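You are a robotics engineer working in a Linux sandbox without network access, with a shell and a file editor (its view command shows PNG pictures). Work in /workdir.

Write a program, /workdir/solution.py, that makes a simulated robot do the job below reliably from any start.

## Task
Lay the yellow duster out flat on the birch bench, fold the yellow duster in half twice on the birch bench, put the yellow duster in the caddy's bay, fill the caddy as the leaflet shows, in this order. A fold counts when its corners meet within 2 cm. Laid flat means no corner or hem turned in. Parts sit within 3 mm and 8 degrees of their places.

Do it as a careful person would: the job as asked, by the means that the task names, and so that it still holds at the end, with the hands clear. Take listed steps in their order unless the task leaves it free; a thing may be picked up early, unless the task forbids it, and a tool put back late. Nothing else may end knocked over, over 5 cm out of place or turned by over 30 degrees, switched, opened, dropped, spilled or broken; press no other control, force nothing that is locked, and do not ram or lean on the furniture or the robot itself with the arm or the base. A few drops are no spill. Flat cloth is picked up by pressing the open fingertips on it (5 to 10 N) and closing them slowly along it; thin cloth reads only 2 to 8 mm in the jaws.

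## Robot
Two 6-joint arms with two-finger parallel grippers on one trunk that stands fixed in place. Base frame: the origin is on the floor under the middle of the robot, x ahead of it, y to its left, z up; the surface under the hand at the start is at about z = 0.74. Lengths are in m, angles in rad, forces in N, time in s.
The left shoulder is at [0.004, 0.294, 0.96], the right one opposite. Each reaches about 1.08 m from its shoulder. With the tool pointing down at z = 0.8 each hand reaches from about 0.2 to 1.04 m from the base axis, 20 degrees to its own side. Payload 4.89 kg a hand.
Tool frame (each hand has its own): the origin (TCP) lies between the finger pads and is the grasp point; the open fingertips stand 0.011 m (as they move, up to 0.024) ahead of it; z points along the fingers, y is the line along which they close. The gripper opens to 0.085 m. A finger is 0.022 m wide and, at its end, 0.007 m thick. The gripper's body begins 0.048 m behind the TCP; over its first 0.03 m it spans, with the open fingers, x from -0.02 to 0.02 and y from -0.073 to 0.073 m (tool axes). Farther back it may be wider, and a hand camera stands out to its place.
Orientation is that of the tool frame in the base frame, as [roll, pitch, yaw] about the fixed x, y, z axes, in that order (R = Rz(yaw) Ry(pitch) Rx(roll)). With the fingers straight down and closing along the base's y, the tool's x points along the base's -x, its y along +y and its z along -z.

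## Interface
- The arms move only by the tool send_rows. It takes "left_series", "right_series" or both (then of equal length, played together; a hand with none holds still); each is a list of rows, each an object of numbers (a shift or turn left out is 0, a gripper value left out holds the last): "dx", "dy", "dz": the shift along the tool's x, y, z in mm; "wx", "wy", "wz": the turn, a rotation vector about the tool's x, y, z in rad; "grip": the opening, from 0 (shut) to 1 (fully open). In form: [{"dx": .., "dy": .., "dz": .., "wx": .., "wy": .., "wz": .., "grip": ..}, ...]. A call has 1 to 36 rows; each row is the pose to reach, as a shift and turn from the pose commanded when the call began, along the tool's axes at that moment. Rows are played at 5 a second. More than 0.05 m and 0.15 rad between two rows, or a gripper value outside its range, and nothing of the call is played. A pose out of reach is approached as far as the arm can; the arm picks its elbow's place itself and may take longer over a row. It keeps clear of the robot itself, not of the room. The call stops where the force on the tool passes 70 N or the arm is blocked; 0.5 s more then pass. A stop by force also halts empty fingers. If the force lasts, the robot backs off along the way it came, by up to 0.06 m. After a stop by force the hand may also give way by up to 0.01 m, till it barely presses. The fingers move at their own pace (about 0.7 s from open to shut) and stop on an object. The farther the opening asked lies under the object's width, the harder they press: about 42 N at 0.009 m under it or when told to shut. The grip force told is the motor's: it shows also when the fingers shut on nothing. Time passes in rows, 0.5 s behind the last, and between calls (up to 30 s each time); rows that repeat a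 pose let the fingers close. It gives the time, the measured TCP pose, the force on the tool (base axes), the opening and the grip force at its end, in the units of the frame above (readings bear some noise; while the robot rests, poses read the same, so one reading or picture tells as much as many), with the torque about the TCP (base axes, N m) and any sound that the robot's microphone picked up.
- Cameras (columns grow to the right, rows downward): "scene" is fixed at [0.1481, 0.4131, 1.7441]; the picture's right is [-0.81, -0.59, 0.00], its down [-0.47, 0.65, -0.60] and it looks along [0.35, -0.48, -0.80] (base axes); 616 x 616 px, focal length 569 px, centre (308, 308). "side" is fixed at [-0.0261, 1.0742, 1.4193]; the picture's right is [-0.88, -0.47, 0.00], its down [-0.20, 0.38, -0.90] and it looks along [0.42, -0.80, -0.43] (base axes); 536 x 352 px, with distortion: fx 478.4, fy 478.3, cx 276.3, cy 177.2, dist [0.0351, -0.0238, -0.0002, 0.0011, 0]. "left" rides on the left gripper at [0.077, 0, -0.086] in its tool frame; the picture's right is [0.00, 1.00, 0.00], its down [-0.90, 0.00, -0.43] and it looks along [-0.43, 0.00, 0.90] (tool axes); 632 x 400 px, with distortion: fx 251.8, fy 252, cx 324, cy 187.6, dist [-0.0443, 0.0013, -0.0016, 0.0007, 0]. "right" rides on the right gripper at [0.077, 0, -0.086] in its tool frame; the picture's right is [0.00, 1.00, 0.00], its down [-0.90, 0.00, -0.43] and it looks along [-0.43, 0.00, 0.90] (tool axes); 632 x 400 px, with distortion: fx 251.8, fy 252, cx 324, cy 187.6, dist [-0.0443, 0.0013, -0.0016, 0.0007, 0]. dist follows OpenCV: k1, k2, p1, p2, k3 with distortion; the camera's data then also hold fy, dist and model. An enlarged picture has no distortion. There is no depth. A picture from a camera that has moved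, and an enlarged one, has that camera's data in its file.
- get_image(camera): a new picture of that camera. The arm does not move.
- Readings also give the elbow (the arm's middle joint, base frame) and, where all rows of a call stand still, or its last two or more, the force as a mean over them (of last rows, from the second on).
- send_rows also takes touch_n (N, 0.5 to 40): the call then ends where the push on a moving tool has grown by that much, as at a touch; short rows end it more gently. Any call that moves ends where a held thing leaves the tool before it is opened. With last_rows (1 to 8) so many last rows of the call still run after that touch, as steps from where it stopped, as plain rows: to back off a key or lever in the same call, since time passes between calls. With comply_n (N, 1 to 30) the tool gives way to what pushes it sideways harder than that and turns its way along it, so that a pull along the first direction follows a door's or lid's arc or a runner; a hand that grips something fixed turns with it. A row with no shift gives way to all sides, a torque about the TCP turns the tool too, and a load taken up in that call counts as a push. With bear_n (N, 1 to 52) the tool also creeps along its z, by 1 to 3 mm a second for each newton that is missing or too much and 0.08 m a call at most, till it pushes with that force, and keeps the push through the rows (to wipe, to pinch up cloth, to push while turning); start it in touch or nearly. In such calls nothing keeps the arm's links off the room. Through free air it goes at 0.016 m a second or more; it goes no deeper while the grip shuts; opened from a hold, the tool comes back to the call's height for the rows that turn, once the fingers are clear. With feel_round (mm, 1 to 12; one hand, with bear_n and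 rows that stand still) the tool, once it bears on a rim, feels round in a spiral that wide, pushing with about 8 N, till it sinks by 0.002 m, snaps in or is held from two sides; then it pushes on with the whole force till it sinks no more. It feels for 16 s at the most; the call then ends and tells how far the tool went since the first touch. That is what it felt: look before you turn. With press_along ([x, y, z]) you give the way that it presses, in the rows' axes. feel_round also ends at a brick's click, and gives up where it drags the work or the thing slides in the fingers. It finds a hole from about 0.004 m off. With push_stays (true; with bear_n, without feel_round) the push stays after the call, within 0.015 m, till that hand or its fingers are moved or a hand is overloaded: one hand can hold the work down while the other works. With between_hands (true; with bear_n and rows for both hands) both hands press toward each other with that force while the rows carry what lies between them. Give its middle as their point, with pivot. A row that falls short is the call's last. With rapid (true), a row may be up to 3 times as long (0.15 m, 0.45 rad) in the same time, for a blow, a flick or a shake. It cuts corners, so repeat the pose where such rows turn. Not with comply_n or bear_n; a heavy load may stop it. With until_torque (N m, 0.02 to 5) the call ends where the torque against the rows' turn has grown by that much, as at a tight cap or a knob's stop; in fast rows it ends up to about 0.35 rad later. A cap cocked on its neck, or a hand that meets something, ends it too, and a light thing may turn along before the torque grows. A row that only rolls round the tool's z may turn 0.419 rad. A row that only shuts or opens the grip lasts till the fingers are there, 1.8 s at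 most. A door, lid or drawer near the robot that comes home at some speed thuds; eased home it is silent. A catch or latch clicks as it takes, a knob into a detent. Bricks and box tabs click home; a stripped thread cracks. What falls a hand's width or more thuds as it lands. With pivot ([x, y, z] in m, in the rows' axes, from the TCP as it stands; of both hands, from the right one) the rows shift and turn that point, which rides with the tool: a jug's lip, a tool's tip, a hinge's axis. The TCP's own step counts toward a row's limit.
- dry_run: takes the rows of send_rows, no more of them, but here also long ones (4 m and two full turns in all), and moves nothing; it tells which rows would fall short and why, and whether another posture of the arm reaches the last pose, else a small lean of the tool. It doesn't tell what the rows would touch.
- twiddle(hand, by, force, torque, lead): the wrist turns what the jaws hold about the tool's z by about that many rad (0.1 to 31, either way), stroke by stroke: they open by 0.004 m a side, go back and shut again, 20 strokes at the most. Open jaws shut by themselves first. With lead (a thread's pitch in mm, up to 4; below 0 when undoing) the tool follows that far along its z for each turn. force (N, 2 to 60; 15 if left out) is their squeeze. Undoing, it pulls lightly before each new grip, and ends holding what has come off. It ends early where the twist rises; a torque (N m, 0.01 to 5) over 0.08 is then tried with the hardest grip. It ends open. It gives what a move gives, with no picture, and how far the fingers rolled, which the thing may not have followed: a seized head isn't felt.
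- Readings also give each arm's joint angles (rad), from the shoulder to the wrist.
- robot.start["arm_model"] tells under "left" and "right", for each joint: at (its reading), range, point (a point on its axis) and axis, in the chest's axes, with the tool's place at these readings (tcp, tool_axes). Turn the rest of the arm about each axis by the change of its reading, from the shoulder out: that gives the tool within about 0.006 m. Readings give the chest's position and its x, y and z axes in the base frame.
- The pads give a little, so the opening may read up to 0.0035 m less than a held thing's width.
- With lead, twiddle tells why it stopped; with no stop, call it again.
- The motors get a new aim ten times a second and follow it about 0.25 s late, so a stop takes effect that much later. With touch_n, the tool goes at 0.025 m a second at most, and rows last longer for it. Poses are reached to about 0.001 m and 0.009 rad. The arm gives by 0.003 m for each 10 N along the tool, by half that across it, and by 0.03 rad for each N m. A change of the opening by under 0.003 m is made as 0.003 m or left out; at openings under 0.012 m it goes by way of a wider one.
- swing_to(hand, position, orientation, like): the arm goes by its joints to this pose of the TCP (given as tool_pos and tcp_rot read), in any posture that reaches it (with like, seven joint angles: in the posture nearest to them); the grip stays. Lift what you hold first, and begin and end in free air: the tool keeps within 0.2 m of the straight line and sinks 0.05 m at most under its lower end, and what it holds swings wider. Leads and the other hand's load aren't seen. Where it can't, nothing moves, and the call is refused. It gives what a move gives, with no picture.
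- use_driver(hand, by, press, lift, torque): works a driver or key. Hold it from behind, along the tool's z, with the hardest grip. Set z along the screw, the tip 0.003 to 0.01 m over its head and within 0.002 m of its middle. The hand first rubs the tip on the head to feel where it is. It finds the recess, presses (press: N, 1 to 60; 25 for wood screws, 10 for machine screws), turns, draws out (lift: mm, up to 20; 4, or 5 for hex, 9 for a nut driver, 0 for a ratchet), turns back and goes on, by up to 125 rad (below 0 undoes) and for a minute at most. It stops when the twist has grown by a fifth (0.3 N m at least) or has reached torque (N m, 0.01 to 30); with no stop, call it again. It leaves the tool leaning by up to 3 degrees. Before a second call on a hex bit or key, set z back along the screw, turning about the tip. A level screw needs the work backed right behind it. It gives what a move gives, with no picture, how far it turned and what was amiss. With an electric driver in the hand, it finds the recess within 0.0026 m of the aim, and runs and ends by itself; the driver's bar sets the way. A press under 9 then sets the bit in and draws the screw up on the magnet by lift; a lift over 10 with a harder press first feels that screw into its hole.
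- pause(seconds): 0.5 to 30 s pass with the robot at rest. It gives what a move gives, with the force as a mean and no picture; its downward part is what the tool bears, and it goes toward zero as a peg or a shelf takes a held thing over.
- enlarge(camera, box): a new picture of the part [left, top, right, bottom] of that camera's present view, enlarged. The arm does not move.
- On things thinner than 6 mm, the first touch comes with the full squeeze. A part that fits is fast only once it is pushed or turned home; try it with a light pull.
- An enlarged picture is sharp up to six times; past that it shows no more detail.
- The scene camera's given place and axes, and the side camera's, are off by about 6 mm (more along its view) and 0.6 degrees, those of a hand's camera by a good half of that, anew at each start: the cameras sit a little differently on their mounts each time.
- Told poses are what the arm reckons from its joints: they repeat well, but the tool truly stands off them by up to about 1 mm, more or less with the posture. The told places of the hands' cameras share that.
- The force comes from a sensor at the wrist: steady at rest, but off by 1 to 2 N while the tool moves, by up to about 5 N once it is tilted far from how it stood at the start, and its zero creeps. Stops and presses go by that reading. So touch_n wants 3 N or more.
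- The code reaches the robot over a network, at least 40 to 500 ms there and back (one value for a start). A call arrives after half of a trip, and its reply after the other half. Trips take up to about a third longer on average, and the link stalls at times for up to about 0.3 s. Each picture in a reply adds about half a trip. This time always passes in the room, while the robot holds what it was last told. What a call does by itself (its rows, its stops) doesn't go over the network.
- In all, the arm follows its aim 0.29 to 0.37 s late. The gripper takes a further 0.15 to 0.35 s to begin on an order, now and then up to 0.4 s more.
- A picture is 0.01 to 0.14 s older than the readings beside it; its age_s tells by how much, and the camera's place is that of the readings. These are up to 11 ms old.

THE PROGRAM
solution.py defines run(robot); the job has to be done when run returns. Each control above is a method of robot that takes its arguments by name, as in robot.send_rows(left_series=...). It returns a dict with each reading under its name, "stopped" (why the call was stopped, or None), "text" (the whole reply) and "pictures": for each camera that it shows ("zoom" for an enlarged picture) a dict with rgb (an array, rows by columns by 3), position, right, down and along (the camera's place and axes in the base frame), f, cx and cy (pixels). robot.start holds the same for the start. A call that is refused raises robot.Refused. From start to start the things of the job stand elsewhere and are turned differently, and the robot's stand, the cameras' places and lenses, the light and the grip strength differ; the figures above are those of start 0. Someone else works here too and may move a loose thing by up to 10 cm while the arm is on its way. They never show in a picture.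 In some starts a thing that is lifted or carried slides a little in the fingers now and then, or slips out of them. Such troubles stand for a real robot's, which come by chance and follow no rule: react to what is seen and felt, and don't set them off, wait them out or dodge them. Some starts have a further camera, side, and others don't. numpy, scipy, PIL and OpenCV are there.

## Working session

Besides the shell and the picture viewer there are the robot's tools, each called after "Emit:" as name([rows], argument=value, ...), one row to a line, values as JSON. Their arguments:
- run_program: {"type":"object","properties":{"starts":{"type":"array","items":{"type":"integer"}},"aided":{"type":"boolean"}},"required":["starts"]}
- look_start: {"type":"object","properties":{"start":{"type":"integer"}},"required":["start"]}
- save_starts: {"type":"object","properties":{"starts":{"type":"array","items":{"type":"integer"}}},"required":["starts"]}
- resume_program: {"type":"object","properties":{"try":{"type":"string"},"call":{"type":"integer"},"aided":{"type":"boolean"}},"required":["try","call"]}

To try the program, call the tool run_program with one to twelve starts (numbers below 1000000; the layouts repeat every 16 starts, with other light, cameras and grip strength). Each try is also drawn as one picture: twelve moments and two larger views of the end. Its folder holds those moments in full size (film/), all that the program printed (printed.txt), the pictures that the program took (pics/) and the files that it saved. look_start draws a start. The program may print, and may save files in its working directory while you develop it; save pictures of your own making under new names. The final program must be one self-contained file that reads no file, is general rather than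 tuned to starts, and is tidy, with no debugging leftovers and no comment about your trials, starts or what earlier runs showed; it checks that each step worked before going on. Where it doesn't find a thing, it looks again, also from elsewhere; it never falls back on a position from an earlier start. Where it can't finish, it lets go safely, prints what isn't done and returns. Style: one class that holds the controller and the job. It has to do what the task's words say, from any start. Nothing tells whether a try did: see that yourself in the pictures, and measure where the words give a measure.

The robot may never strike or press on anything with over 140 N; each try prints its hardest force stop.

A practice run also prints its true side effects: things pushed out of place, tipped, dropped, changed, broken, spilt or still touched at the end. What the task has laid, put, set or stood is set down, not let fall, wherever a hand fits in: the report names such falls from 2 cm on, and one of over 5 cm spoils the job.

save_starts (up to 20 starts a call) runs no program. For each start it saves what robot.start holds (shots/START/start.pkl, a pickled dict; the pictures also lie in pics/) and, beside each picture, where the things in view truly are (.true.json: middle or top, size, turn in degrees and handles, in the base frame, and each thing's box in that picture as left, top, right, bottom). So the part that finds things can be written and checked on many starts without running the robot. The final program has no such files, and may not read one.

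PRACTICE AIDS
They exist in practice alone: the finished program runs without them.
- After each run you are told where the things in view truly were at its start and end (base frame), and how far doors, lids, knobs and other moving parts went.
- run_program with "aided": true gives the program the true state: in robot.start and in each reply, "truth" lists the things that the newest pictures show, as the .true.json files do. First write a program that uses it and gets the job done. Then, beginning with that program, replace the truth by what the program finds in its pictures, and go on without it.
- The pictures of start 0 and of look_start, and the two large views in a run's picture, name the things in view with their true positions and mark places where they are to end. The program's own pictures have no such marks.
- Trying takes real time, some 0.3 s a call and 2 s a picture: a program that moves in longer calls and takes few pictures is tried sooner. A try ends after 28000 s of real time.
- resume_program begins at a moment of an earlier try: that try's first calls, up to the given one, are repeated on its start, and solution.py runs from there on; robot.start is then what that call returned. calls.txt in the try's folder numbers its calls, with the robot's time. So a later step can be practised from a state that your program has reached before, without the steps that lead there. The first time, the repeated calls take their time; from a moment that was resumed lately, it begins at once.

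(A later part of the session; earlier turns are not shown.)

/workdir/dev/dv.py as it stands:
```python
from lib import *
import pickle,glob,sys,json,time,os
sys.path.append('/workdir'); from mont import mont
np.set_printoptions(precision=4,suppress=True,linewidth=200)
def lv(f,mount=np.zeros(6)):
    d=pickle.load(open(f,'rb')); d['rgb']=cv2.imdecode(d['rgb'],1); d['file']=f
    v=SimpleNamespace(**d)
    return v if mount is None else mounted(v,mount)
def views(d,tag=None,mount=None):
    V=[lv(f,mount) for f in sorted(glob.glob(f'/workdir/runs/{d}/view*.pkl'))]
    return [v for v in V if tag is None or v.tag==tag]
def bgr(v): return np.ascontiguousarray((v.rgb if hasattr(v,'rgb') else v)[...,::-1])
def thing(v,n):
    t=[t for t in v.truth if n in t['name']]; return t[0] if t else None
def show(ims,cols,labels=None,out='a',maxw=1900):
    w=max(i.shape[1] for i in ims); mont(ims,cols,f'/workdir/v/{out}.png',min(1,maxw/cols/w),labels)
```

```bash
cd /workdir/runs; for s in 136 137 140 145 146; do echo == $s; grep -E "SHAPE.*stage [2-4]|\] C |seen|plan [GsB]" 053_start$s/log.txt | cut -c1-220; grep -A1 -E "C laid" 053_start$s/log.txt | tail -1| cut -c1-220; grep SHAPE 053_start$s/log.txt | grep -A1 "stage 2" | tail -1 | cut -c1-200; done; echo == 143;  grep -E "SHAPE.*stage [2-4]|\] C |seen|plan [GsB]" 053_start143/log.txt | cut -c1-200 | head -16
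```

```text
== 136
[174 480] SHAPE it6 stage 2 area 0.500 sides [132 140 272 282] gap 7 skew -3 h90 7 TRUE open 0.51 half 6 quarter 277 top 15 cz 7 bay 0
[174 480] C it6 (51,-202,7) (50,-203,1) (53,-479,1) (51,-477,4) tips [ 176. -258.  307.] w 85.2
[174 480]    seen [[181.0, -203.0], [49.0, -198.0], [50.0, -480.0], [189.0, -475.0]]
[174 480] plan s
[188 515] SHAPE it7 stage 2 area 0.457 sides [134 137 249 256] gap 5 skew -5 h90 7 TRUE open 0.49 half 10 quarter 272 top 12 cz 4 bay 0
[188 515] C it7 (39,26,-17) (38,18,-23) (37,-245,1) (36,-243,4) tips [162. -39. 284.] w 85.2
[188 515]    seen [[171.0, 5.0], [36.0, 9.0], [36.0, -246.0], [173.0, -244.0]]
[188 515] plan G
[191 523] C wide (39,26,-17) (38,18,-23) (37,-245,1) (36,-243,4) tips [73. -1. -8.] w 54.4
[193 528] C held (43,38,24) (48,33,3) (35,-237,1) (34,-235,4) tips [73. 10.  6.] w 8.4
[195 534] C laid (50,-254,25) (40,-214,30) (35,-235,1) (34,-235,3) tips [  74. -222.   12.] w 8.4
[207 561] SHAPE it8 stage 0 area 0.246 sides [115 154 137 142] gap 10 skew 12 h90 26 TRUE open 0.24 half 29 quarter 30 top 30 cz 22 bay 0
[207 561] SHAPE it8 stage 0 area 0.246 sides [115 154 137 142] gap 10 skew 12 h90 26 TRUE open 0.24 half 29 quarter 30 top 30 cz 22 bay 0
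== 137
[152 349] SHAPE it5 stage 2 area 0.504 sides [136 137 275 275] gap 3 skew -1 h90 3 TRUE open 0.51 half 4 quarter 276 top 6 cz 2 bay 0
[152 349] C it5 (49,-588,1) (50,-316,1) (51,-312,1) (50,-587,2) tips [ 174. -369.  302.] w 85.1
[152 349]    seen [[51.0, -312.0], [47.0, -587.0], [185.0, -587.0], [187.0, -312.0]]
[152 349] plan s
[166 378] SHAPE it6 stage 2 area 0.505 sides [136 137 277 277] gap 3 skew -0 h90 4 TRUE open 0.52 half 5 quarter 277 top 7 cz 2 bay 0
[166 378] C it6 (31,-274,1) (38,-2,2) (39,3,1) (31,-272,2) tips [159. -56. 307.] w 85.1
[166 378]    seen [[40.0, 4.0], [30.0, -273.0], [166.0, -277.0], [176.0, -1.0]]
[166 378] plan s
[180 403] SHAPE it7 stage 2 area 0.494 sides [136 137 270 271] gap 5 skew 1 h90 3 TRUE open 0.50 half 5 quarter 276 top 7 cz 2 bay 0
[180 403] C it7 (35,-251,1) (37,21,-6) (38,25,-9) (36,-249,2) tips [161. -35. 299.] w 85.1
[180 403]    seen [[38.0, 21.0], [34.0, -249.0], [171.0, -251.0], [174.0, 20.0]]
[180 403] plan G
[183 409] C wide (35,-251,1) (37,21,-6) (38,25,-9) (36,-249,2) tips [75. -1. -8.] w 54.4
[185 414] C held (34,-245,1) (37,27,12) (39,32,17) (35,-243,2) tips [75. 10.  6.] w 1.9
[187 419] C laid (34,-244,1) (33,-245,25) (35,-248,27) (34,-242,2) tips [  72. -230.   12.] w 1.9
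[199 440] SHAPE it8 stage 0 area 0.264 sides [147 135 138 144] gap 14 skew -7 h90 17 TRUE open 0.27 half 16 quarter 20 top 24 cz 6 bay 0
[199 440] SHAPE it8 stage 0 area 0.264 sides [147 135 138 144] gap 14 skew -7 h90 17 TRUE open 0.27 half 16 quarter 20 top 24 cz 6 bay 0
== 140
[190 499] SHAPE it7 stage 2 area 0.502 sides [134 136 276 278] gap 5 skew -5 h90 7 TRUE open 0.50 half 5 quarter 274 top 14 cz 10 bay 0
[190 499] C it7 (50,-252,1) (49,-254,1) (58,-526,5) (56,-526,10) tips [ 176. -308.  307.] w 85.1
[190 499]    seen [[183.0, -252.0], [49.0, -252.0], [52.0, -530.0], [188.0, -528.0]]
[190 499] plan s
[204 532] SHAPE it8 stage 2 area 0.458 sides [134 137 251 254] gap 5 skew -7 h90 6 TRUE open 0.50 half 10 quarter 266 top 12 cz 10 bay 0
[204 532] C it8 (39,22,-21) (41,13,-25) (44,-241,5) (42,-242,10) tips [163. -40. 286.] w 85.1
[204 532]    seen [[172.0, 5.0], [38.0, 8.0], [38.0, -246.0], [175.0, -246.0]]
[204 532] plan G
[207 539] C wide (39,22,-21) (41,13,-25) (44,-241,5) (42,-242,10) tips [74. -1. -8.] w 54.4
[209 544] C held (39,33,12) (50,35,4) (42,-232,5) (40,-233,11) tips [74. 10.  6.] w 7.7
[211 550] C laid (46,-226,27) (42,-216,23) (41,-230,3) (39,-232,5) tips [  76. -221.   12.] w 2.4
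[223 573] SHAPE it9 stage 0 area 0.241 sides [116 145 138 141] gap 11 skew 4 h90 22 TRUE open 0.24 half 12 quarter 23 top 28 cz 19 bay 0
[223 573] SHAPE it9 stage 0 area 0.241 sides [116 145 138 141] gap 11 skew 4 h90 22 TRUE open 0.24 half 12 quarter 23 top 28 cz 19 bay 0
== 145
[151 384] SHAPE it5 stage 2 area 0.500 sides [137 135 277 273] gap 2 skew 1 h90 4 TRUE open 0.50 half 5 quarter 274 top 8 cz 5 bay 0
[151 384] C it5 (50,-589,3) (49,-320,3) (48,-323,4) (50,-594,5) tips [ 175. -374.  302.] w 85.2
[151 384]    seen [[187.0, -316.0], [51.0, -318.0], [50.0, -591.0], [185.0, -593.0]]
[151 384] plan s
[165 417] SHAPE it6 stage 2 area 0.491 sides [135 135 270 273] gap 3 skew 0 h90 4 TRUE open 0.50 half 6 quarter 276 top 8 cz 5 bay 0
[165 417] C it6 (36,-247,4) (37,23,-3) (36,20,-1) (36,-253,5) tips [161. -35. 299.] w 85.2
[165 417]    seen [[39.0, 20.0], [35.0, -250.0], [170.0, -252.0], [174.0, 20.0]]
[165 417] plan G
[168 425] C wide (36,-247,4) (37,23,-3) (36,20,-1) (36,-253,5) tips [77. -1. -8.] w 54.1
[170 430] C held (35,-241,4) (38,26,17) (38,21,23) (35,-246,5) tips [77. 10.  6.] w 2.0
[172 436] C laid (36,-241,3) (35,-242,29) (38,-252,11) (35,-246,4) tips [  74. -230.   12.] w 2.0
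[184 459] SHAPE it7 stage 0 area 0.260 sides [134 145 141 143] gap 22 skew -1 h90 17 TRUE open 0.26 half 7 quarter 12 top 24 cz 2 bay 0
[184 459] SHAPE it7 stage 0 area 0.260 sides [134 145 141 143] gap 22 skew -1 h90 17 TRUE open 0.26 half 7 quarter 12 top 24 cz 2 bay 0
== 146
[236 592] SHAPE it8 stage 2 area 0.500 sides [136 136 274 274] gap 3 skew -1 h90 4 TRUE open 0.50 half 13 quarter 278 top 11 cz 11 bay 0
[236 592] C it8 (52,-551,3) (50,-548,3) (49,-273,1) (53,-281,11) tips [ 175. -331.  302.] w 85.3
[236 592]    seen [[49.0, -274.0], [50.0, -548.0], [185.0, -548.0], [186.0, -274.0]]
[236 592] plan s
[250 623] SHAPE it9 stage 2 area 0.496 sides [138 134 275 271] gap 6 skew 0 h90 4 TRUE open 0.50 half 14 quarter 274 top 8 cz 8 bay 0
[250 623] C it9 (35,-256,4) (33,-254,3) (33,18,-5) (37,13,8) tips [159. -38. 299.] w 85.3
[250 623]    seen [[171.0, 20.0], [33.0, 18.0], [35.0, -254.0], [170.0, -255.0]]
[250 623] plan s
[264 651] SHAPE it10 stage 2 area 0.497 sides [136 136 274 275] gap 6 skew 3 h90 4 TRUE open 0.50 half 17 quarter 275 top 8 cz 8 bay 0
[264 651] C it10 (36,-253,4) (34,-251,3) (35,22,-8) (39,19,8) tips [161. -32. 304.] w 85.3
[264 651]    seen [[36.0, 24.0], [36.0, -250.0], [172.0, -252.0], [172.0, 23.0]]
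[264 651] plan G
[267 658] C wide (36,-253,4) (34,-251,3) (35,22,-8) (39,19,8) tips [74. -1. -8.] w 54.3
[269 662] C held (35,-247,4) (34,-245,3) (35,28,14) (41,18,25) tips [74. 10.  6.] w 1.9
[271 668] C laid (35,-246,3) (34,-245,3) (34,-247,23) (40,-248,10) tips [  74. -230.   12.] w 1.9
[283 691] SHAPE it11 stage 3 area 0.261 sides [137 141 138 142] gap 6 skew -4 h90 12 TRUE open 0.27 half 9 quarter 12 top 17 cz 10 bay 0
[283 691] C it11 (35,-246,1) (34,-245,1) (30,-251,10) (34,-249,2) tips [ 157. -134.  193.] w 85.3
[283 691]    seen [[34.0, -113.0], [30.0, -251.0], [171.0, -255.0], [171.0, -113.0]]
[283 691] plan s
[297 720] SHAPE it12 stage 3 area 0.250 sides [134 133 136 142] gap 6 skew 2 h90 8 TRUE open 0.26 half 10 quarter 12 top 12 cz 11 bay 0
[297 720] C it12 (39,-100,1) (38,-99,1) (35,-105,11) (38,-103,2) tips [161.  12. 193.] w 85.3
[297 720]    seen [[174.0, 27.0], [37.0, 29.0], [34.0, -104.0], [176.0, -107.0]]
[297 720] plan B
[300 727] C wide (39,-100,1) (38,-99,1) (35,-105,11) (38,-103,2) tips [105.  -4.  -4.] w 65.1
[302 732] C held (39,-98,2) (38,-97,1) (33,-94,11) (38,-97,2) tips [105.  10.   6.] w 5.9
[309 748] C bay (195,-644,12) (194,-647,13) (190,-656,8) (195,-649,11) tips [ 270. -743.   19.] w 2.7
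[322 776] SHAPE it13 stage 4 area 0.265 sides [143 135 144 140] gap 4 skew 4 h90 14 TRUE open 0.26 half 9 quarter 13 top 27 cz 13 bay 1
[322 776] C it13 (194,-644,12) (193,-647,13) (190,-656,8) (195,-649,11) tips [ 325. -656.  200.] w 84.8
[322 776]    seen [[331.0, -625.0], [190.0, -646.0], [209.0, -784.0], [343.0, -769.0]]
[283 691] SHAPE it11 stage 3 area 0.261 sides [137 141 138 142] gap 6 skew -4 h90 12 TRUE open 0.27 half 9 quarter 12 top 17 cz 10 bay 0
[283 691] SHAPE it11 stage 3 area 0.261 sides [137 141 138 142] gap 6 skew -4 h90 12 TRUE open 0.27 half 9 quarter 12 top 17 cz 10 bay 0
== 143
[217 531] SHAPE it8 stage 2 area 0.502 sides [137 137 275 275] gap 4 skew 4 h90 4 TRUE open 0.50 half 5 quarter 275 top 7 cz 6 bay 0
[217 531] C it8 (49,-491,1) (50,-217,1) (52,-218,2) (51,-492,6) tips [ 174. -274.  302.] w 85.2
[217 531]    seen [[186.0, -217.0], [49.0, -219.0], [48.0, -493.0], [186.0, -492.0]]
[217 531] plan s
[231 561] SHAPE it9 stage 2 area 0.494 sides [136 136 269 277] gap 8 skew -13 h90 5 TRUE open 0.51 half 5 quarter 269 top 10 cz 6 bay 0
[231 561] C it9 (8,-240,1) (45,26,-12) (47,26,-10) (8,-240,6) tips [151. -37. 307.] w 85.2
[231 561]    seen [[44.0, 24.0], [8.0, -242.0], [143.0, -260.0], [179.0, 14.0]]
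[231 561] plan s
[245 588] SHAPE it10 stage 2 area 0.495 sides [136 136 270 277] gap 8 skew -12 h90 5 TRUE open 0.51 half 5 quarter 270 top 8 cz 6 bay 0
[245 588] C it10 (8,-240,1) (45,27,-11) (47,27,-10) (8,-240,6) tips [150. -35. 310.] w 85.2
[245 588]    seen [[44.0, 25.0], [7.0, -242.0], [143.0, -260.0], [179.0, 14.0]]
[245 588] plan s
[259 614] SHAPE it11 stage 2 area 0.493 sides [136 136 268 277] gap 8 skew -14 h90 5 TRUE open 0.51 half 5 quarter 269 top 10 cz 6 bay 0
[259 614] C it11 (8,-240,1) (45,26,-13) (46,25,-10) (8,-240,6) tips [150. -36. 307.] w 85.2
[259 614]    seen [[43.0, 23.0], [8.0, -242.0], [143.0, -260.0], [179.0, 15.0]]
[259 614] plan s
```

```bash
cd /workdir/dev; cat src/35_duster.py; cat vc.py vp.py
```

```text
# ---------------------------------------------------------------- the duster

DUSTER = 0.275                     # its side
PINCH = 0.04                       # the opening from which the fingers pinch it up
STRIDE = 0.002                     # between the points of its outline

OVERHANG = 0.03                    # how far it is slid over the bench's end, to be taken by its faces
BITE = 0.02                        # how deep the fingers take it there
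MOSTLY_OPEN = 0.75                 # from this share of its area on, it is no longer laid on its other face
ROUNDS = 30                        # how often it is handled at the most

DUSTER_STEPS = ("the duster isn't laid flat", "the duster isn't folded", "the duster isn't folded a second time", "the duster isn't in the bay")
# How it looks after each step: the range of the share of its area that shows, of its short and of its long sides,
# and how much of a corner may be missing.
LOOKS = [((0.96, 1.05), (0.26, 0.285), (0.26, 0.285), 0.0085),
         ((0.47, 0.515), (0.128, 0.145), (0.255, 0.287), 0.016),
         ((0.235, 0.275), (0.125, 0.146), (0.128, 0.15), 0.02),
         ((0.225, 0.28), (0.118, 0.149), (0.125, 0.154), 0.024)]


DEBUG = {}  # dev
def duster_cover(view, grid, floor):
    """From 0 to 1: how surely the duster covers each cell of a map of the bench in a view."""
    rgb = sample(view.rgb, project(view, at_height(grid, floor + 0.001)))
    tone = tones(cv2.GaussianBlur(rgb.astype(np.float32), (0, 0), 0.8))
    yellow = tone[..., 2] - tone[..., 1]
    wood = np.percentile(yellow[(rgb.max(-1) > 50) & (tone[..., 1] > 0.1)], 20)
    return np.clip((yellow - wood - 0.1) / 0.4, 0, 1) * (tone[..., 1] > 0) * (rgb.max(-1) > 12)


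def trace_duster(views, grid, floor):
    """The duster's outline (anticlockwise), its thickness just inside each point of that, and its map of heights."""
    step = grid[1, 0, 0] - grid[0, 0, 0]
    cover = np.mean([duster_cover(view, grid, floor) for view in views], 0)
    mask = largest_patch(ndimage.binary_opening(cover > 0.5))
    heights, agreement = height_map(views, grid, floor + np.concatenate([np.arange(-2, 12), np.arange(12, 56, 1.5)]) / 1000)
    heights = np.where(agreement > 0.15, heights - floor, 0.02)
    contours = cv2.findContours(np.uint8(mask), cv2.RETR_EXTERNAL, cv2.CHAIN_APPROX_NONE)[0]
    cells = ndimage.gaussian_filter1d(max(contours, key=len)[:, 0, ::-1] * 1.0, 1.5, axis=0, mode="wrap")
    if np.sum(across(cells) * np.roll(cells, -1, 0)) < 0:
        cells = cells[::-1]
    run = np.concatenate([[0], np.cumsum(length(np.diff(cells, axis=0)))])
    cells = np.stack([np.interp(np.arange(0, run[-1], STRIDE / step), run, column) for column in cells.T], 1)
    inward = way(corner_angles(cells, 0.012)[1])
    thickness = np.median([ndimage.map_coordinates(heights, (cells + inward * depth / step).T, order=0)
                           for depth in (0.005, 0.008, 0.011)], 0)
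    outline = grid[0, 0] + cells * step
    corners = four_corners(outline)
    tips = outline[length(outline[:, None] - corners).argmin(0)]
    sides = length(corners - np.roll(corners, 1, 0)).reshape(2, 2).T
    DEBUG.update(cells=grid[mask], heights=heights[mask])  # dev
    return SimpleNamespace(outline=outline, thickness=thickness, share=mask.sum() * (step / DUSTER) ** 2, corners=corners, tips=tips,
                           sides=sides[np.argsort(sides.sum(1))], gap=length(tips - corners).max(),
                           skew=np.subtract(*length(tips[:2] - tips[2:])))


def corner_angles(outline, span=0.022):
    """The inner angle at each point of an outline, and the heading that halves it."""
    count = round(span / STRIDE)
    ahead, behind = (heading(np.roll(outline, shift, 0) - outline) for shift in (-count, count))
    angles = (behind - ahead) % (2 * np.pi)
    return angles, ahead + angles / 2


def find_hems(duster):
    """Sides of the outline to take the duster by, the most promising first: a score and their first and last point's numbers.

    The side across from it is turned out as it is laid down, so that is where curls and folds are best found.
    """
    outline, count = duster.outline, len(duster.outline)
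    angles = corner_angles(outline)[0]
    thin = ndimage.uniform_filter1d(np.clip((0.007 - duster.thickness) / 0.004, 0, 1), 21, mode="wrap")
    curled = np.clip((duster.thickness - 0.003) / 0.005, 0, 1)
    worth = 0.04 * np.exp(-(np.maximum(angles - 1.6, 0) / 0.6) ** 2) * (1 + thin)
    ends = {*np.flatnonzero((angles == ndimage.minimum_filter1d(angles, 15, mode="wrap")) & (angles < 2.6)), *np.flatnonzero(angles < 3.3)[::12]}
    hems = []
    for first, last in itertools.permutations(ends, 2):
        span = outline[last] - outline[first]
        if 0.12 < length(span) < 1.08 * DUSTER:
            side = outline.take(np.arange(first, first + (last - first) % count), 0, mode="wrap")
            bulge = np.max((outline[first] - side) @ across(unit(span)))
            dislike = np.interp(heading(span), (-0.7, -0.3, 0.6, 1.2, 1.9, 2.5), (0.06, 0.03, 0.04, 0.18, 0.18, 0.09), period=2 * np.pi)
            if duster.share > MOSTLY_OPEN:
                depth = (outline - outline[first]) @ across(unit(span))
                dislike = 0.4 * dislike - 2.4 * np.mean(curled * (depth / DUSTER - 0.5))
            hems.append((length(span) - 1.5 * bulge - dislike + worth[first] + worth[last], first, last))
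    chosen = []
    for score, *pair in sorted(hems, reverse=True):
        if len(chosen) < 14 and all(length(outline[pair] - outline[others]).max() > 0.025 for _, *others in chosen):
            chosen.append((score, *pair))
    return chosen


def from_left(corners, width):
    """The four corners, beginning with those of the left side, and the direction in which that side looks.

    That side may hang over an edge; it is put at this width from the other one.
    """
    corners = np.roll(corners, -np.argmax((corners + np.roll(corners, -1, 0))[:, 1]), 0)
    outward = unit(corners[:2].sum(0) - corners[2:].sum(0))
    return np.vstack([corners[[3, 2]] + width * outward, corners[2:]]), outward


def four_corners(outline):
    """Where the sides of a four-sided outline meet, anticlockwise."""
    slant = np.radians(cv2.minAreaRect(np.float32(outline))[2]) + np.pi / 4
    tips = np.argmax(outline @ way(slant + np.arange(4) * np.pi / 2).T, 0)
    sides = []
    for first, last in zip(tips, np.roll(tips, -1)):
        count = max((last - first) % len(outline), 4)
        points = outline.take(np.arange(first + count // 8, first + count - count // 8), 0, mode="wrap")
        along, place = cv2.fitLine(np.float32(points * 1000), cv2.DIST_L1, 0, 0.01, 0.001).reshape(2, 2)
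        sides.append([*across(along), -across(along) @ place / 1000])
    meetings = np.cross(np.roll(sides, 1, 0), sides)
    return meetings[:, :2] / (meetings[:, 2:] + 1e-9)
from dv import *
import os
def states(d):
    V=views(d); out=[]
    for v in V: v.__dict__.update(vars(mounted(v,v.mount)))
    for tag in sorted({v.tag for v in V if v.tag[:2] in('it','fo')},key=lambda t:[v.tag for v in V].index(t)):
        W=[v for v in V if v.tag==tag]; f=W[-1].file.replace('view','note')
        out.append((tag,W,pickle.load(open(f,'rb')) if os.path.exists(f) else None))
    return out
def draw(W,note,half=0.19,hems=False):
    t=thing(W[0],'duster'); c=np.array(t['centre'][:2]); g=plan_grid(c-half,c+half,0.001)
    v=W[0]; im=bgr(sample(v.rgb,project(v,at_height(g,0.742))))[::-1,::-1].copy()
    P=lambda p:tuple(np.round((c+half-np.array(p[:2]))*1000-1).astype(int)[::-1])
    try:
        D=trace_duster(W[-4:],g,0.74); o,s=D.outline,D.thickness; im=bgr(sample(W[1].rgb,project(W[1],at_height(g,0.742))))[::-1,::-1].copy() if 0 else im
        for p,e in zip(o,s): cv2.circle(im,P(p),1,(0,255,0) if e<0.0025 else (255,255,0) if e<0.0045 else (255,0,0) if e<0.0085 else (0,0,255),-1)
        if hems: note=dict(hem=find_hems(D)[0][1],pinches={})
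    except Exception as e: print(e)
    for k,p in enumerate(t['own_corners']):
        cv2.circle(im,P(p),5,(255,255,255) if p[2]<0.744 else (255,0,255),1); cv2.putText(im,str(k),tuple(np.array(P(p))+6),0,0.45,(255,255,255),1)
    if note:
        if 'hem' in note: cv2.line(im,P(note['hem'][0][0]),P(note['hem'][1][0]),(0,0,0),1)
        for h,p in note['pinches'].items():
            q=p[:3]+0.022*axes_of(p)[:,2]; y=axes_of(p)[:,1]*0.02; cv2.line(im,P(q-y),P(q+y),(0,0,0),3); cv2.putText(im,h[0],P(q),0,0.5,(0,255,255),1)
    return im,t['lies_open']
if __name__=='__main__':
    ims=[];lab=[]
    for d in sys.argv[2:]:
        last=None
        for tag,W,note in states(d):
            t=thing(W[0],'duster')
            if not t: continue
            last=t['own_corners']
            im,o=draw(W,note); ims.append(im); lab.append(f'{d} {tag} {o}')
    show(ims,int(sys.argv[1]),lab)
from dv import *
# vp.py COLS RUN tagprefix,...   first view of each matching tag (all for p*)
ims=[];lab=[]
for spec in sys.argv[2:]:
    run,pre=spec.split(':'); seen=set()
    for v in views(glob.glob('/workdir/runs/'+run+'*')[0].split('/')[-1]):
        if any(v.tag.startswith(p) for p in pre.split(',')):
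            if v.tag[0]=='p': ims.append(bgr(v)); lab.append(v.tag)
            else:
                seen_n=sum(1 for s in seen if s[0]==v.tag); seen.add((v.tag,v.file))
                if seen_n==int(os.environ.get('N',2)): ims.append(cv2.resize(bgr(v),(632,400))); lab.append(run[-3:]+v.tag)
show(ims,int(sys.argv[1]),lab,maxw=int(os.environ.get('W',1500)))
```

```bash
cd /workdir/dev; N=1 W=1700 timeout 200 python3 vp.py 4 053_start136:pheldit7,plaidit7,it8 053_start137:pheldit7,plaidit7,it8 053_start140:pheldit8,plaidit8,it9 053_start145:pheldit6,plaidit6,it7 2>&1 | tail -3; sed -i 's/^show(ims/show(ims/' vp.py; N=1 W=1700 timeout 200 python3 vp.py 3 053_start136:pheldit7,plaidit7,it8 053_start137:pheldit7,plaidit7,it8 053_start140:pheldit8,plaidit8,it9 053_start145:pheldit6,plaidit6,it7
```

```text
(no output)
```

View /workdir/v/a.png

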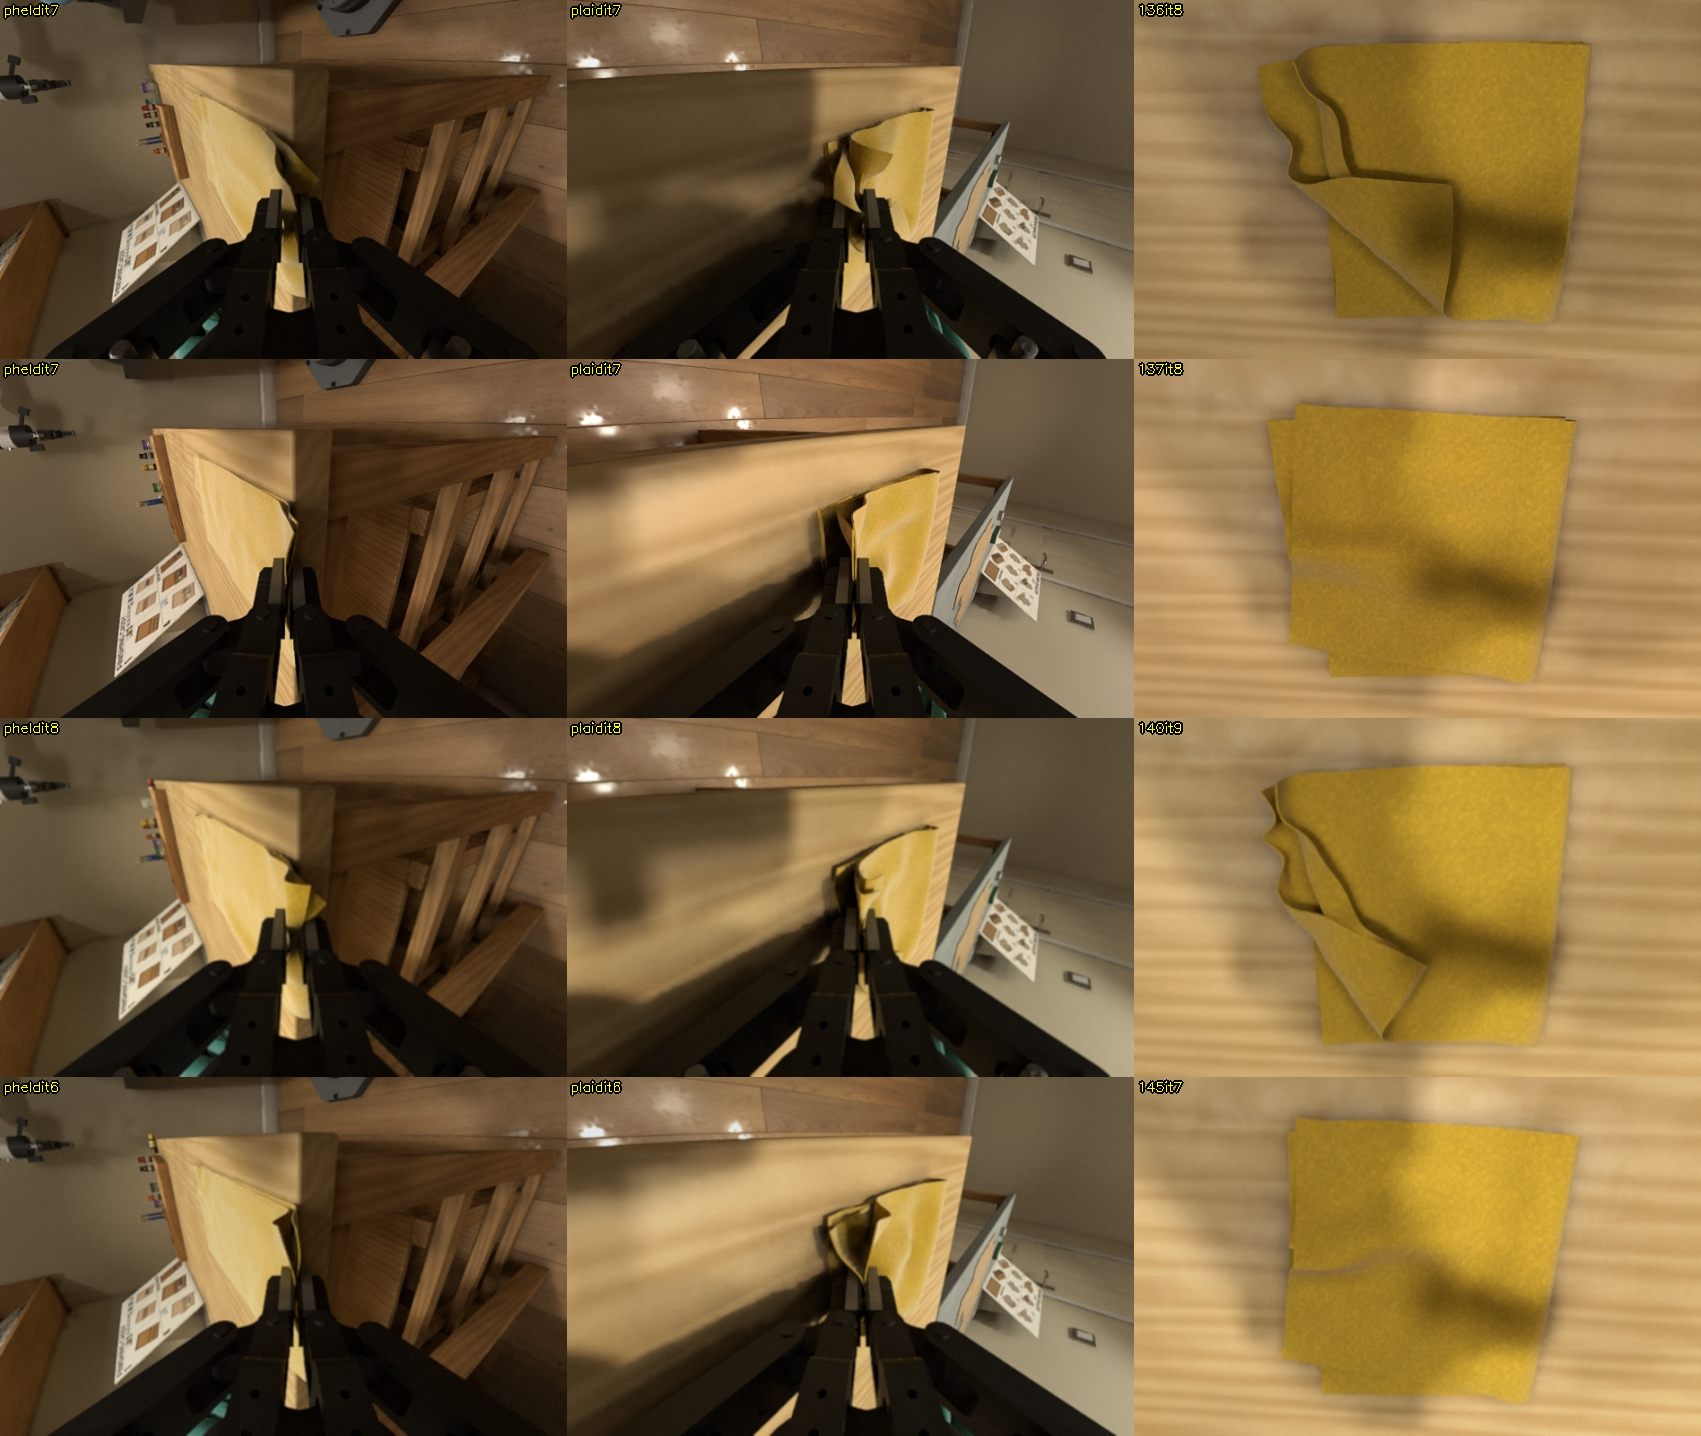

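```bash
cd /workdir/dev; sed -i 's/W=\[v for v in V if v.tag==tag\]/W=[v for v in V if v.tag==tag]/' vc.py; timeout 500 python3 vc.py 5 053_start142 053_start138
```

```text
(no output)
```

View /workdir/v/a.png

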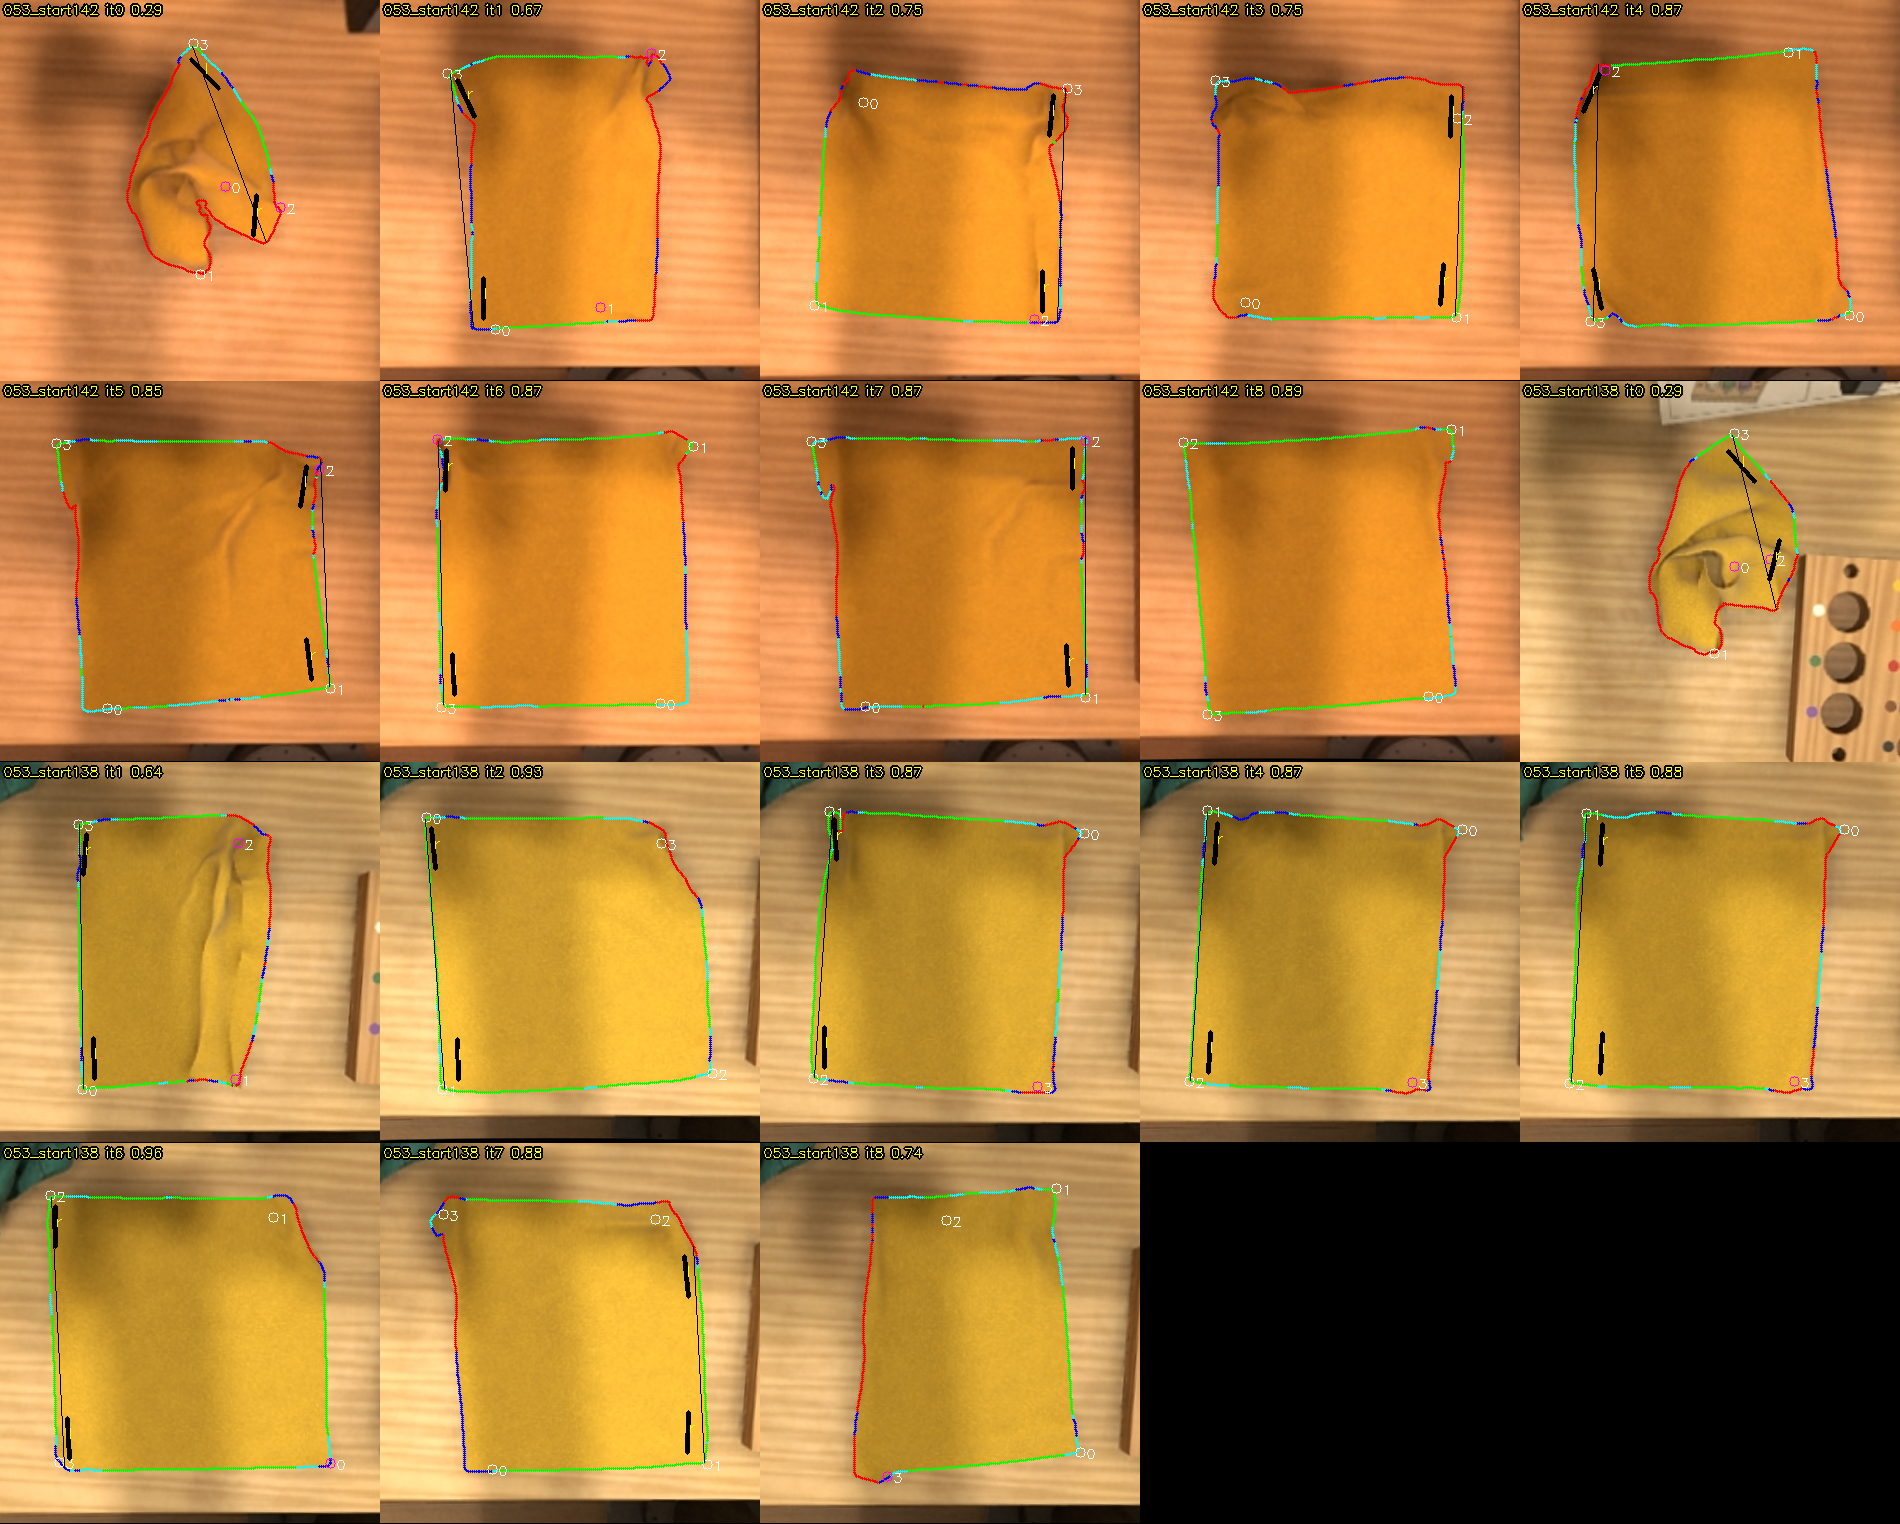

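```bash
cd /workdir/dev; cat t50.py; ls ../runs/053_start142 | head -30 | tr '\n' ' '; grep -E "plan|stretch|pinched|hem" ../runs/053_start142/log.txt | head -40 | cut -c1-200
```

```text
from dv import *
import re
def sides(d):
    o=d.outline; c=d.corners; idx=length(o[:,None]-c).argmin(0); out={}
    for k in range(4):
        a,b=idx[k],idx[(k+1)%4]; n=(b-a)%len(o); I=(a+np.arange(n))%len(o)
        h=heading(c[(k+1)%4]-c[k]); name='RFLN'[int(np.round(h/(np.pi/2)))%4]
        out[name]=[np.median(t)*1000 for t in np.array_split(d.thickness[I][3:-3],4)]
    return out
for run in sorted(glob.glob('/workdir/runs/050_*')+glob.glob('/workdir/runs/045_*')):
    L=open(run+'/log.txt').read().split('SHAPE')
    print(run[-12:])
    for f in sorted(glob.glob(run+'/shape_it*.pkl'),key=lambda f:int(re.findall(r'it(\d+)',f)[0])):
        tag,steps,t,d=pickle.load(open(f,'rb'))
        if not hasattr(d,'share'): d.share=d.area/DUSTER**2 if d.area<.2 else d.area
        if d.share<.7 or not t: continue
        S=sides(d); seg=[l for l in L if l.startswith(' '+tag+' ')][0]
        st=re.search(r'stretch (\S+) (\S+) (\S+)',seg); pl=re.search(r"splay \{'left': (\S+), 'right': (\S+)\} first (\S+) .*course (\d) (\w)",seg); pi=re.findall(r'pinched \[(.*?)\] \[(.*?)\]',seg)
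        print(' ',tag,'%.2f'%d.share,' '.join(n+':'+''.join('%x'%min(15,max(0,round(x))) for x in S.get(n,[])) for n in 'FLNR'),'len',(d.sides.ravel()*1000).round().astype(int),'->',pl and '%s s%s,%s c%s f%.1f'%(pl[5],pl[1],pl[2],pl[4],float(pl[3])),st and 'g%.0f>%.0f(%.0f)'%tuple(1000*float(st[i]) for i in(1,3,2)) or '')
calls.txt film film.png log.txt note021.pkl note027.pkl note033.pkl note039.pkl note045.pkl note051.pkl note057.pkl note063.pkl pics printed.txt shape_it0.pkl shape_it1.pkl shape_it2.pkl shape_it3.pkl shape_it4.pkl shape_it5.pkl shape_it6.pkl shape_it7.pkl shape_it8.pkl solution.py start.pkl view001.pkl view002.pkl view003.pkl view004.pkl view005.pkl [42 97] hem 0.235 [[0.597, 0.154], [0.793, 0.228]] 0.3608181496902714
[42 97] plan cost 0.3608181496902714 splay {'left': 0, 'right': 0.5} first 0.3869269323407242 [0.6659 0.234  0.746 ] course 0 E
[46 115] pinched [0.0055, 0.008] [0.0021, 0.0076] None ['left', 'right']
[52 131] pinched [0.0021] [0.0021] None ['right']
[54 138] stretch 0.1190819529573417 0.19908195295734177 0.13270501883519298
[71 176] hem 0.291 [[0.669, 0.345], [0.416, 0.322]] 0.45602282517553033
[71 176] plan cost 0.45602282517553033 splay {'left': 0, 'right': 0} first -3.117241680178378 [0.6624 0.234  0.746 ] course 0 E
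[75 195] pinched [0.0016, 0.0023] [0.0016, 0.0021] None ['left', 'right']
[77 203] stretch 0.16538924817504708 0.3353892481750472 0.18134387259431947
[94 241] hem 0.28 [[0.431, 0.12], [0.664, 0.112]] 0.4652729956232745
[94 241] plan cost 0.4652729956232745 splay {'left': 0, 'right': 0} first -0.0081066555825037 [0.6637 0.234  0.746 ] course 0 E
[98 260] pinched [0.0064, 0.0069] [0.0021, 0.0016] None ['left', 'right']
[100 268] stretch 0.13676333183428496 0.33676333183428514 0.15939118220859083
[116 306] hem 0.418 [[0.45, 0.333], [0.449, 0.102]] None
[116 306] hem 0.374 [[0.448, 0.302], [0.449, 0.102]] None
[117 306] hem 0.366 [[0.449, 0.102], [0.678, 0.095]] 0.44768583590277294
[117 306] plan cost 0.44768583590277294 splay {'left': 0, 'right': 0.25} first -0.007226878984204451 [0.664 0.234 0.746] course 0 E
[121 327] pinched [0.0016, 0.0021] [0.0016, 0.0016] None ['left', 'right']
[123 338] stretch 0.1289590386972969 0.3089590386972971 0.21443950920226365
[140 376] hem 0.338 [[0.679, 0.342], [0.423, 0.347]] 0.24513621110377054
[140 376] plan cost 0.24513621110377054 splay {'left': 0, 'right': 0} first -3.116110984283111 [0.6624 0.234  0.746 ] course 0 E
[144 396] pinched [0.0021, 0.0021] [0.0021, 0.0021] None ['left', 'right']
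[146 404] stretch 0.15737903289401325 0.3373790328940134 0.18028778091106762
[162 442] hem 0.456 [[0.411, 0.333], [0.434, 0.088]] None
[162 442] hem 0.351 [[0.412, 0.3], [0.434, 0.088]] None
[162 442] hem 0.342 [[0.411, 0.333], [0.426, 0.134]] None
[163 442] hem 0.335 [[0.434, 0.088], [0.661, 0.097]] 0.4308170463716406
[163 442] plan cost 0.4308170463716406 splay {'left': 0, 'right': 0} first 0.08797462107239784 [0.6641 0.229  0.746 ] course 0 E
[167 466] pinched [0.0021, 0.006] [0.0021, 0.0016] None ['left', 'right']
[169 474] stretch 0.133718831056473 0.32371883105647314 0.16811363932711
[186 514] hem 0.457 [[0.68, 0.369], [0.417, 0.364]] 0.4455121532077522
[186 514] plan cost 0.4455121532077522 splay {'left': 0, 'right': 0} first -3.136803536221435 [0.6621 0.229  0.746 ] course 0 E
[190 534] pinched [0.0021, 0.0021] [0.0021, 0.0021] None ['left', 'right']
[192 541] stretch 0.16362939381889532 0.32362939381889544 0.18412196840360073
[209 580] hem 0.48 [[0.421, 0.085], [0.676, 0.085]] 0.4432951426464314
[209 580] plan cost 0.4432951426464314 splay {'left': 0, 'right': 0} first 0.0002827654175261381 [0.6624 0.234  0.746 ] course 0 E
[213 600] pinched [0.0076, 0.0016] [0.0016, 0.0016] None ['left', 'right']
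[215 608] stretch 0.15700482157515475 0.3370048215751549 0.19553233897808847
```

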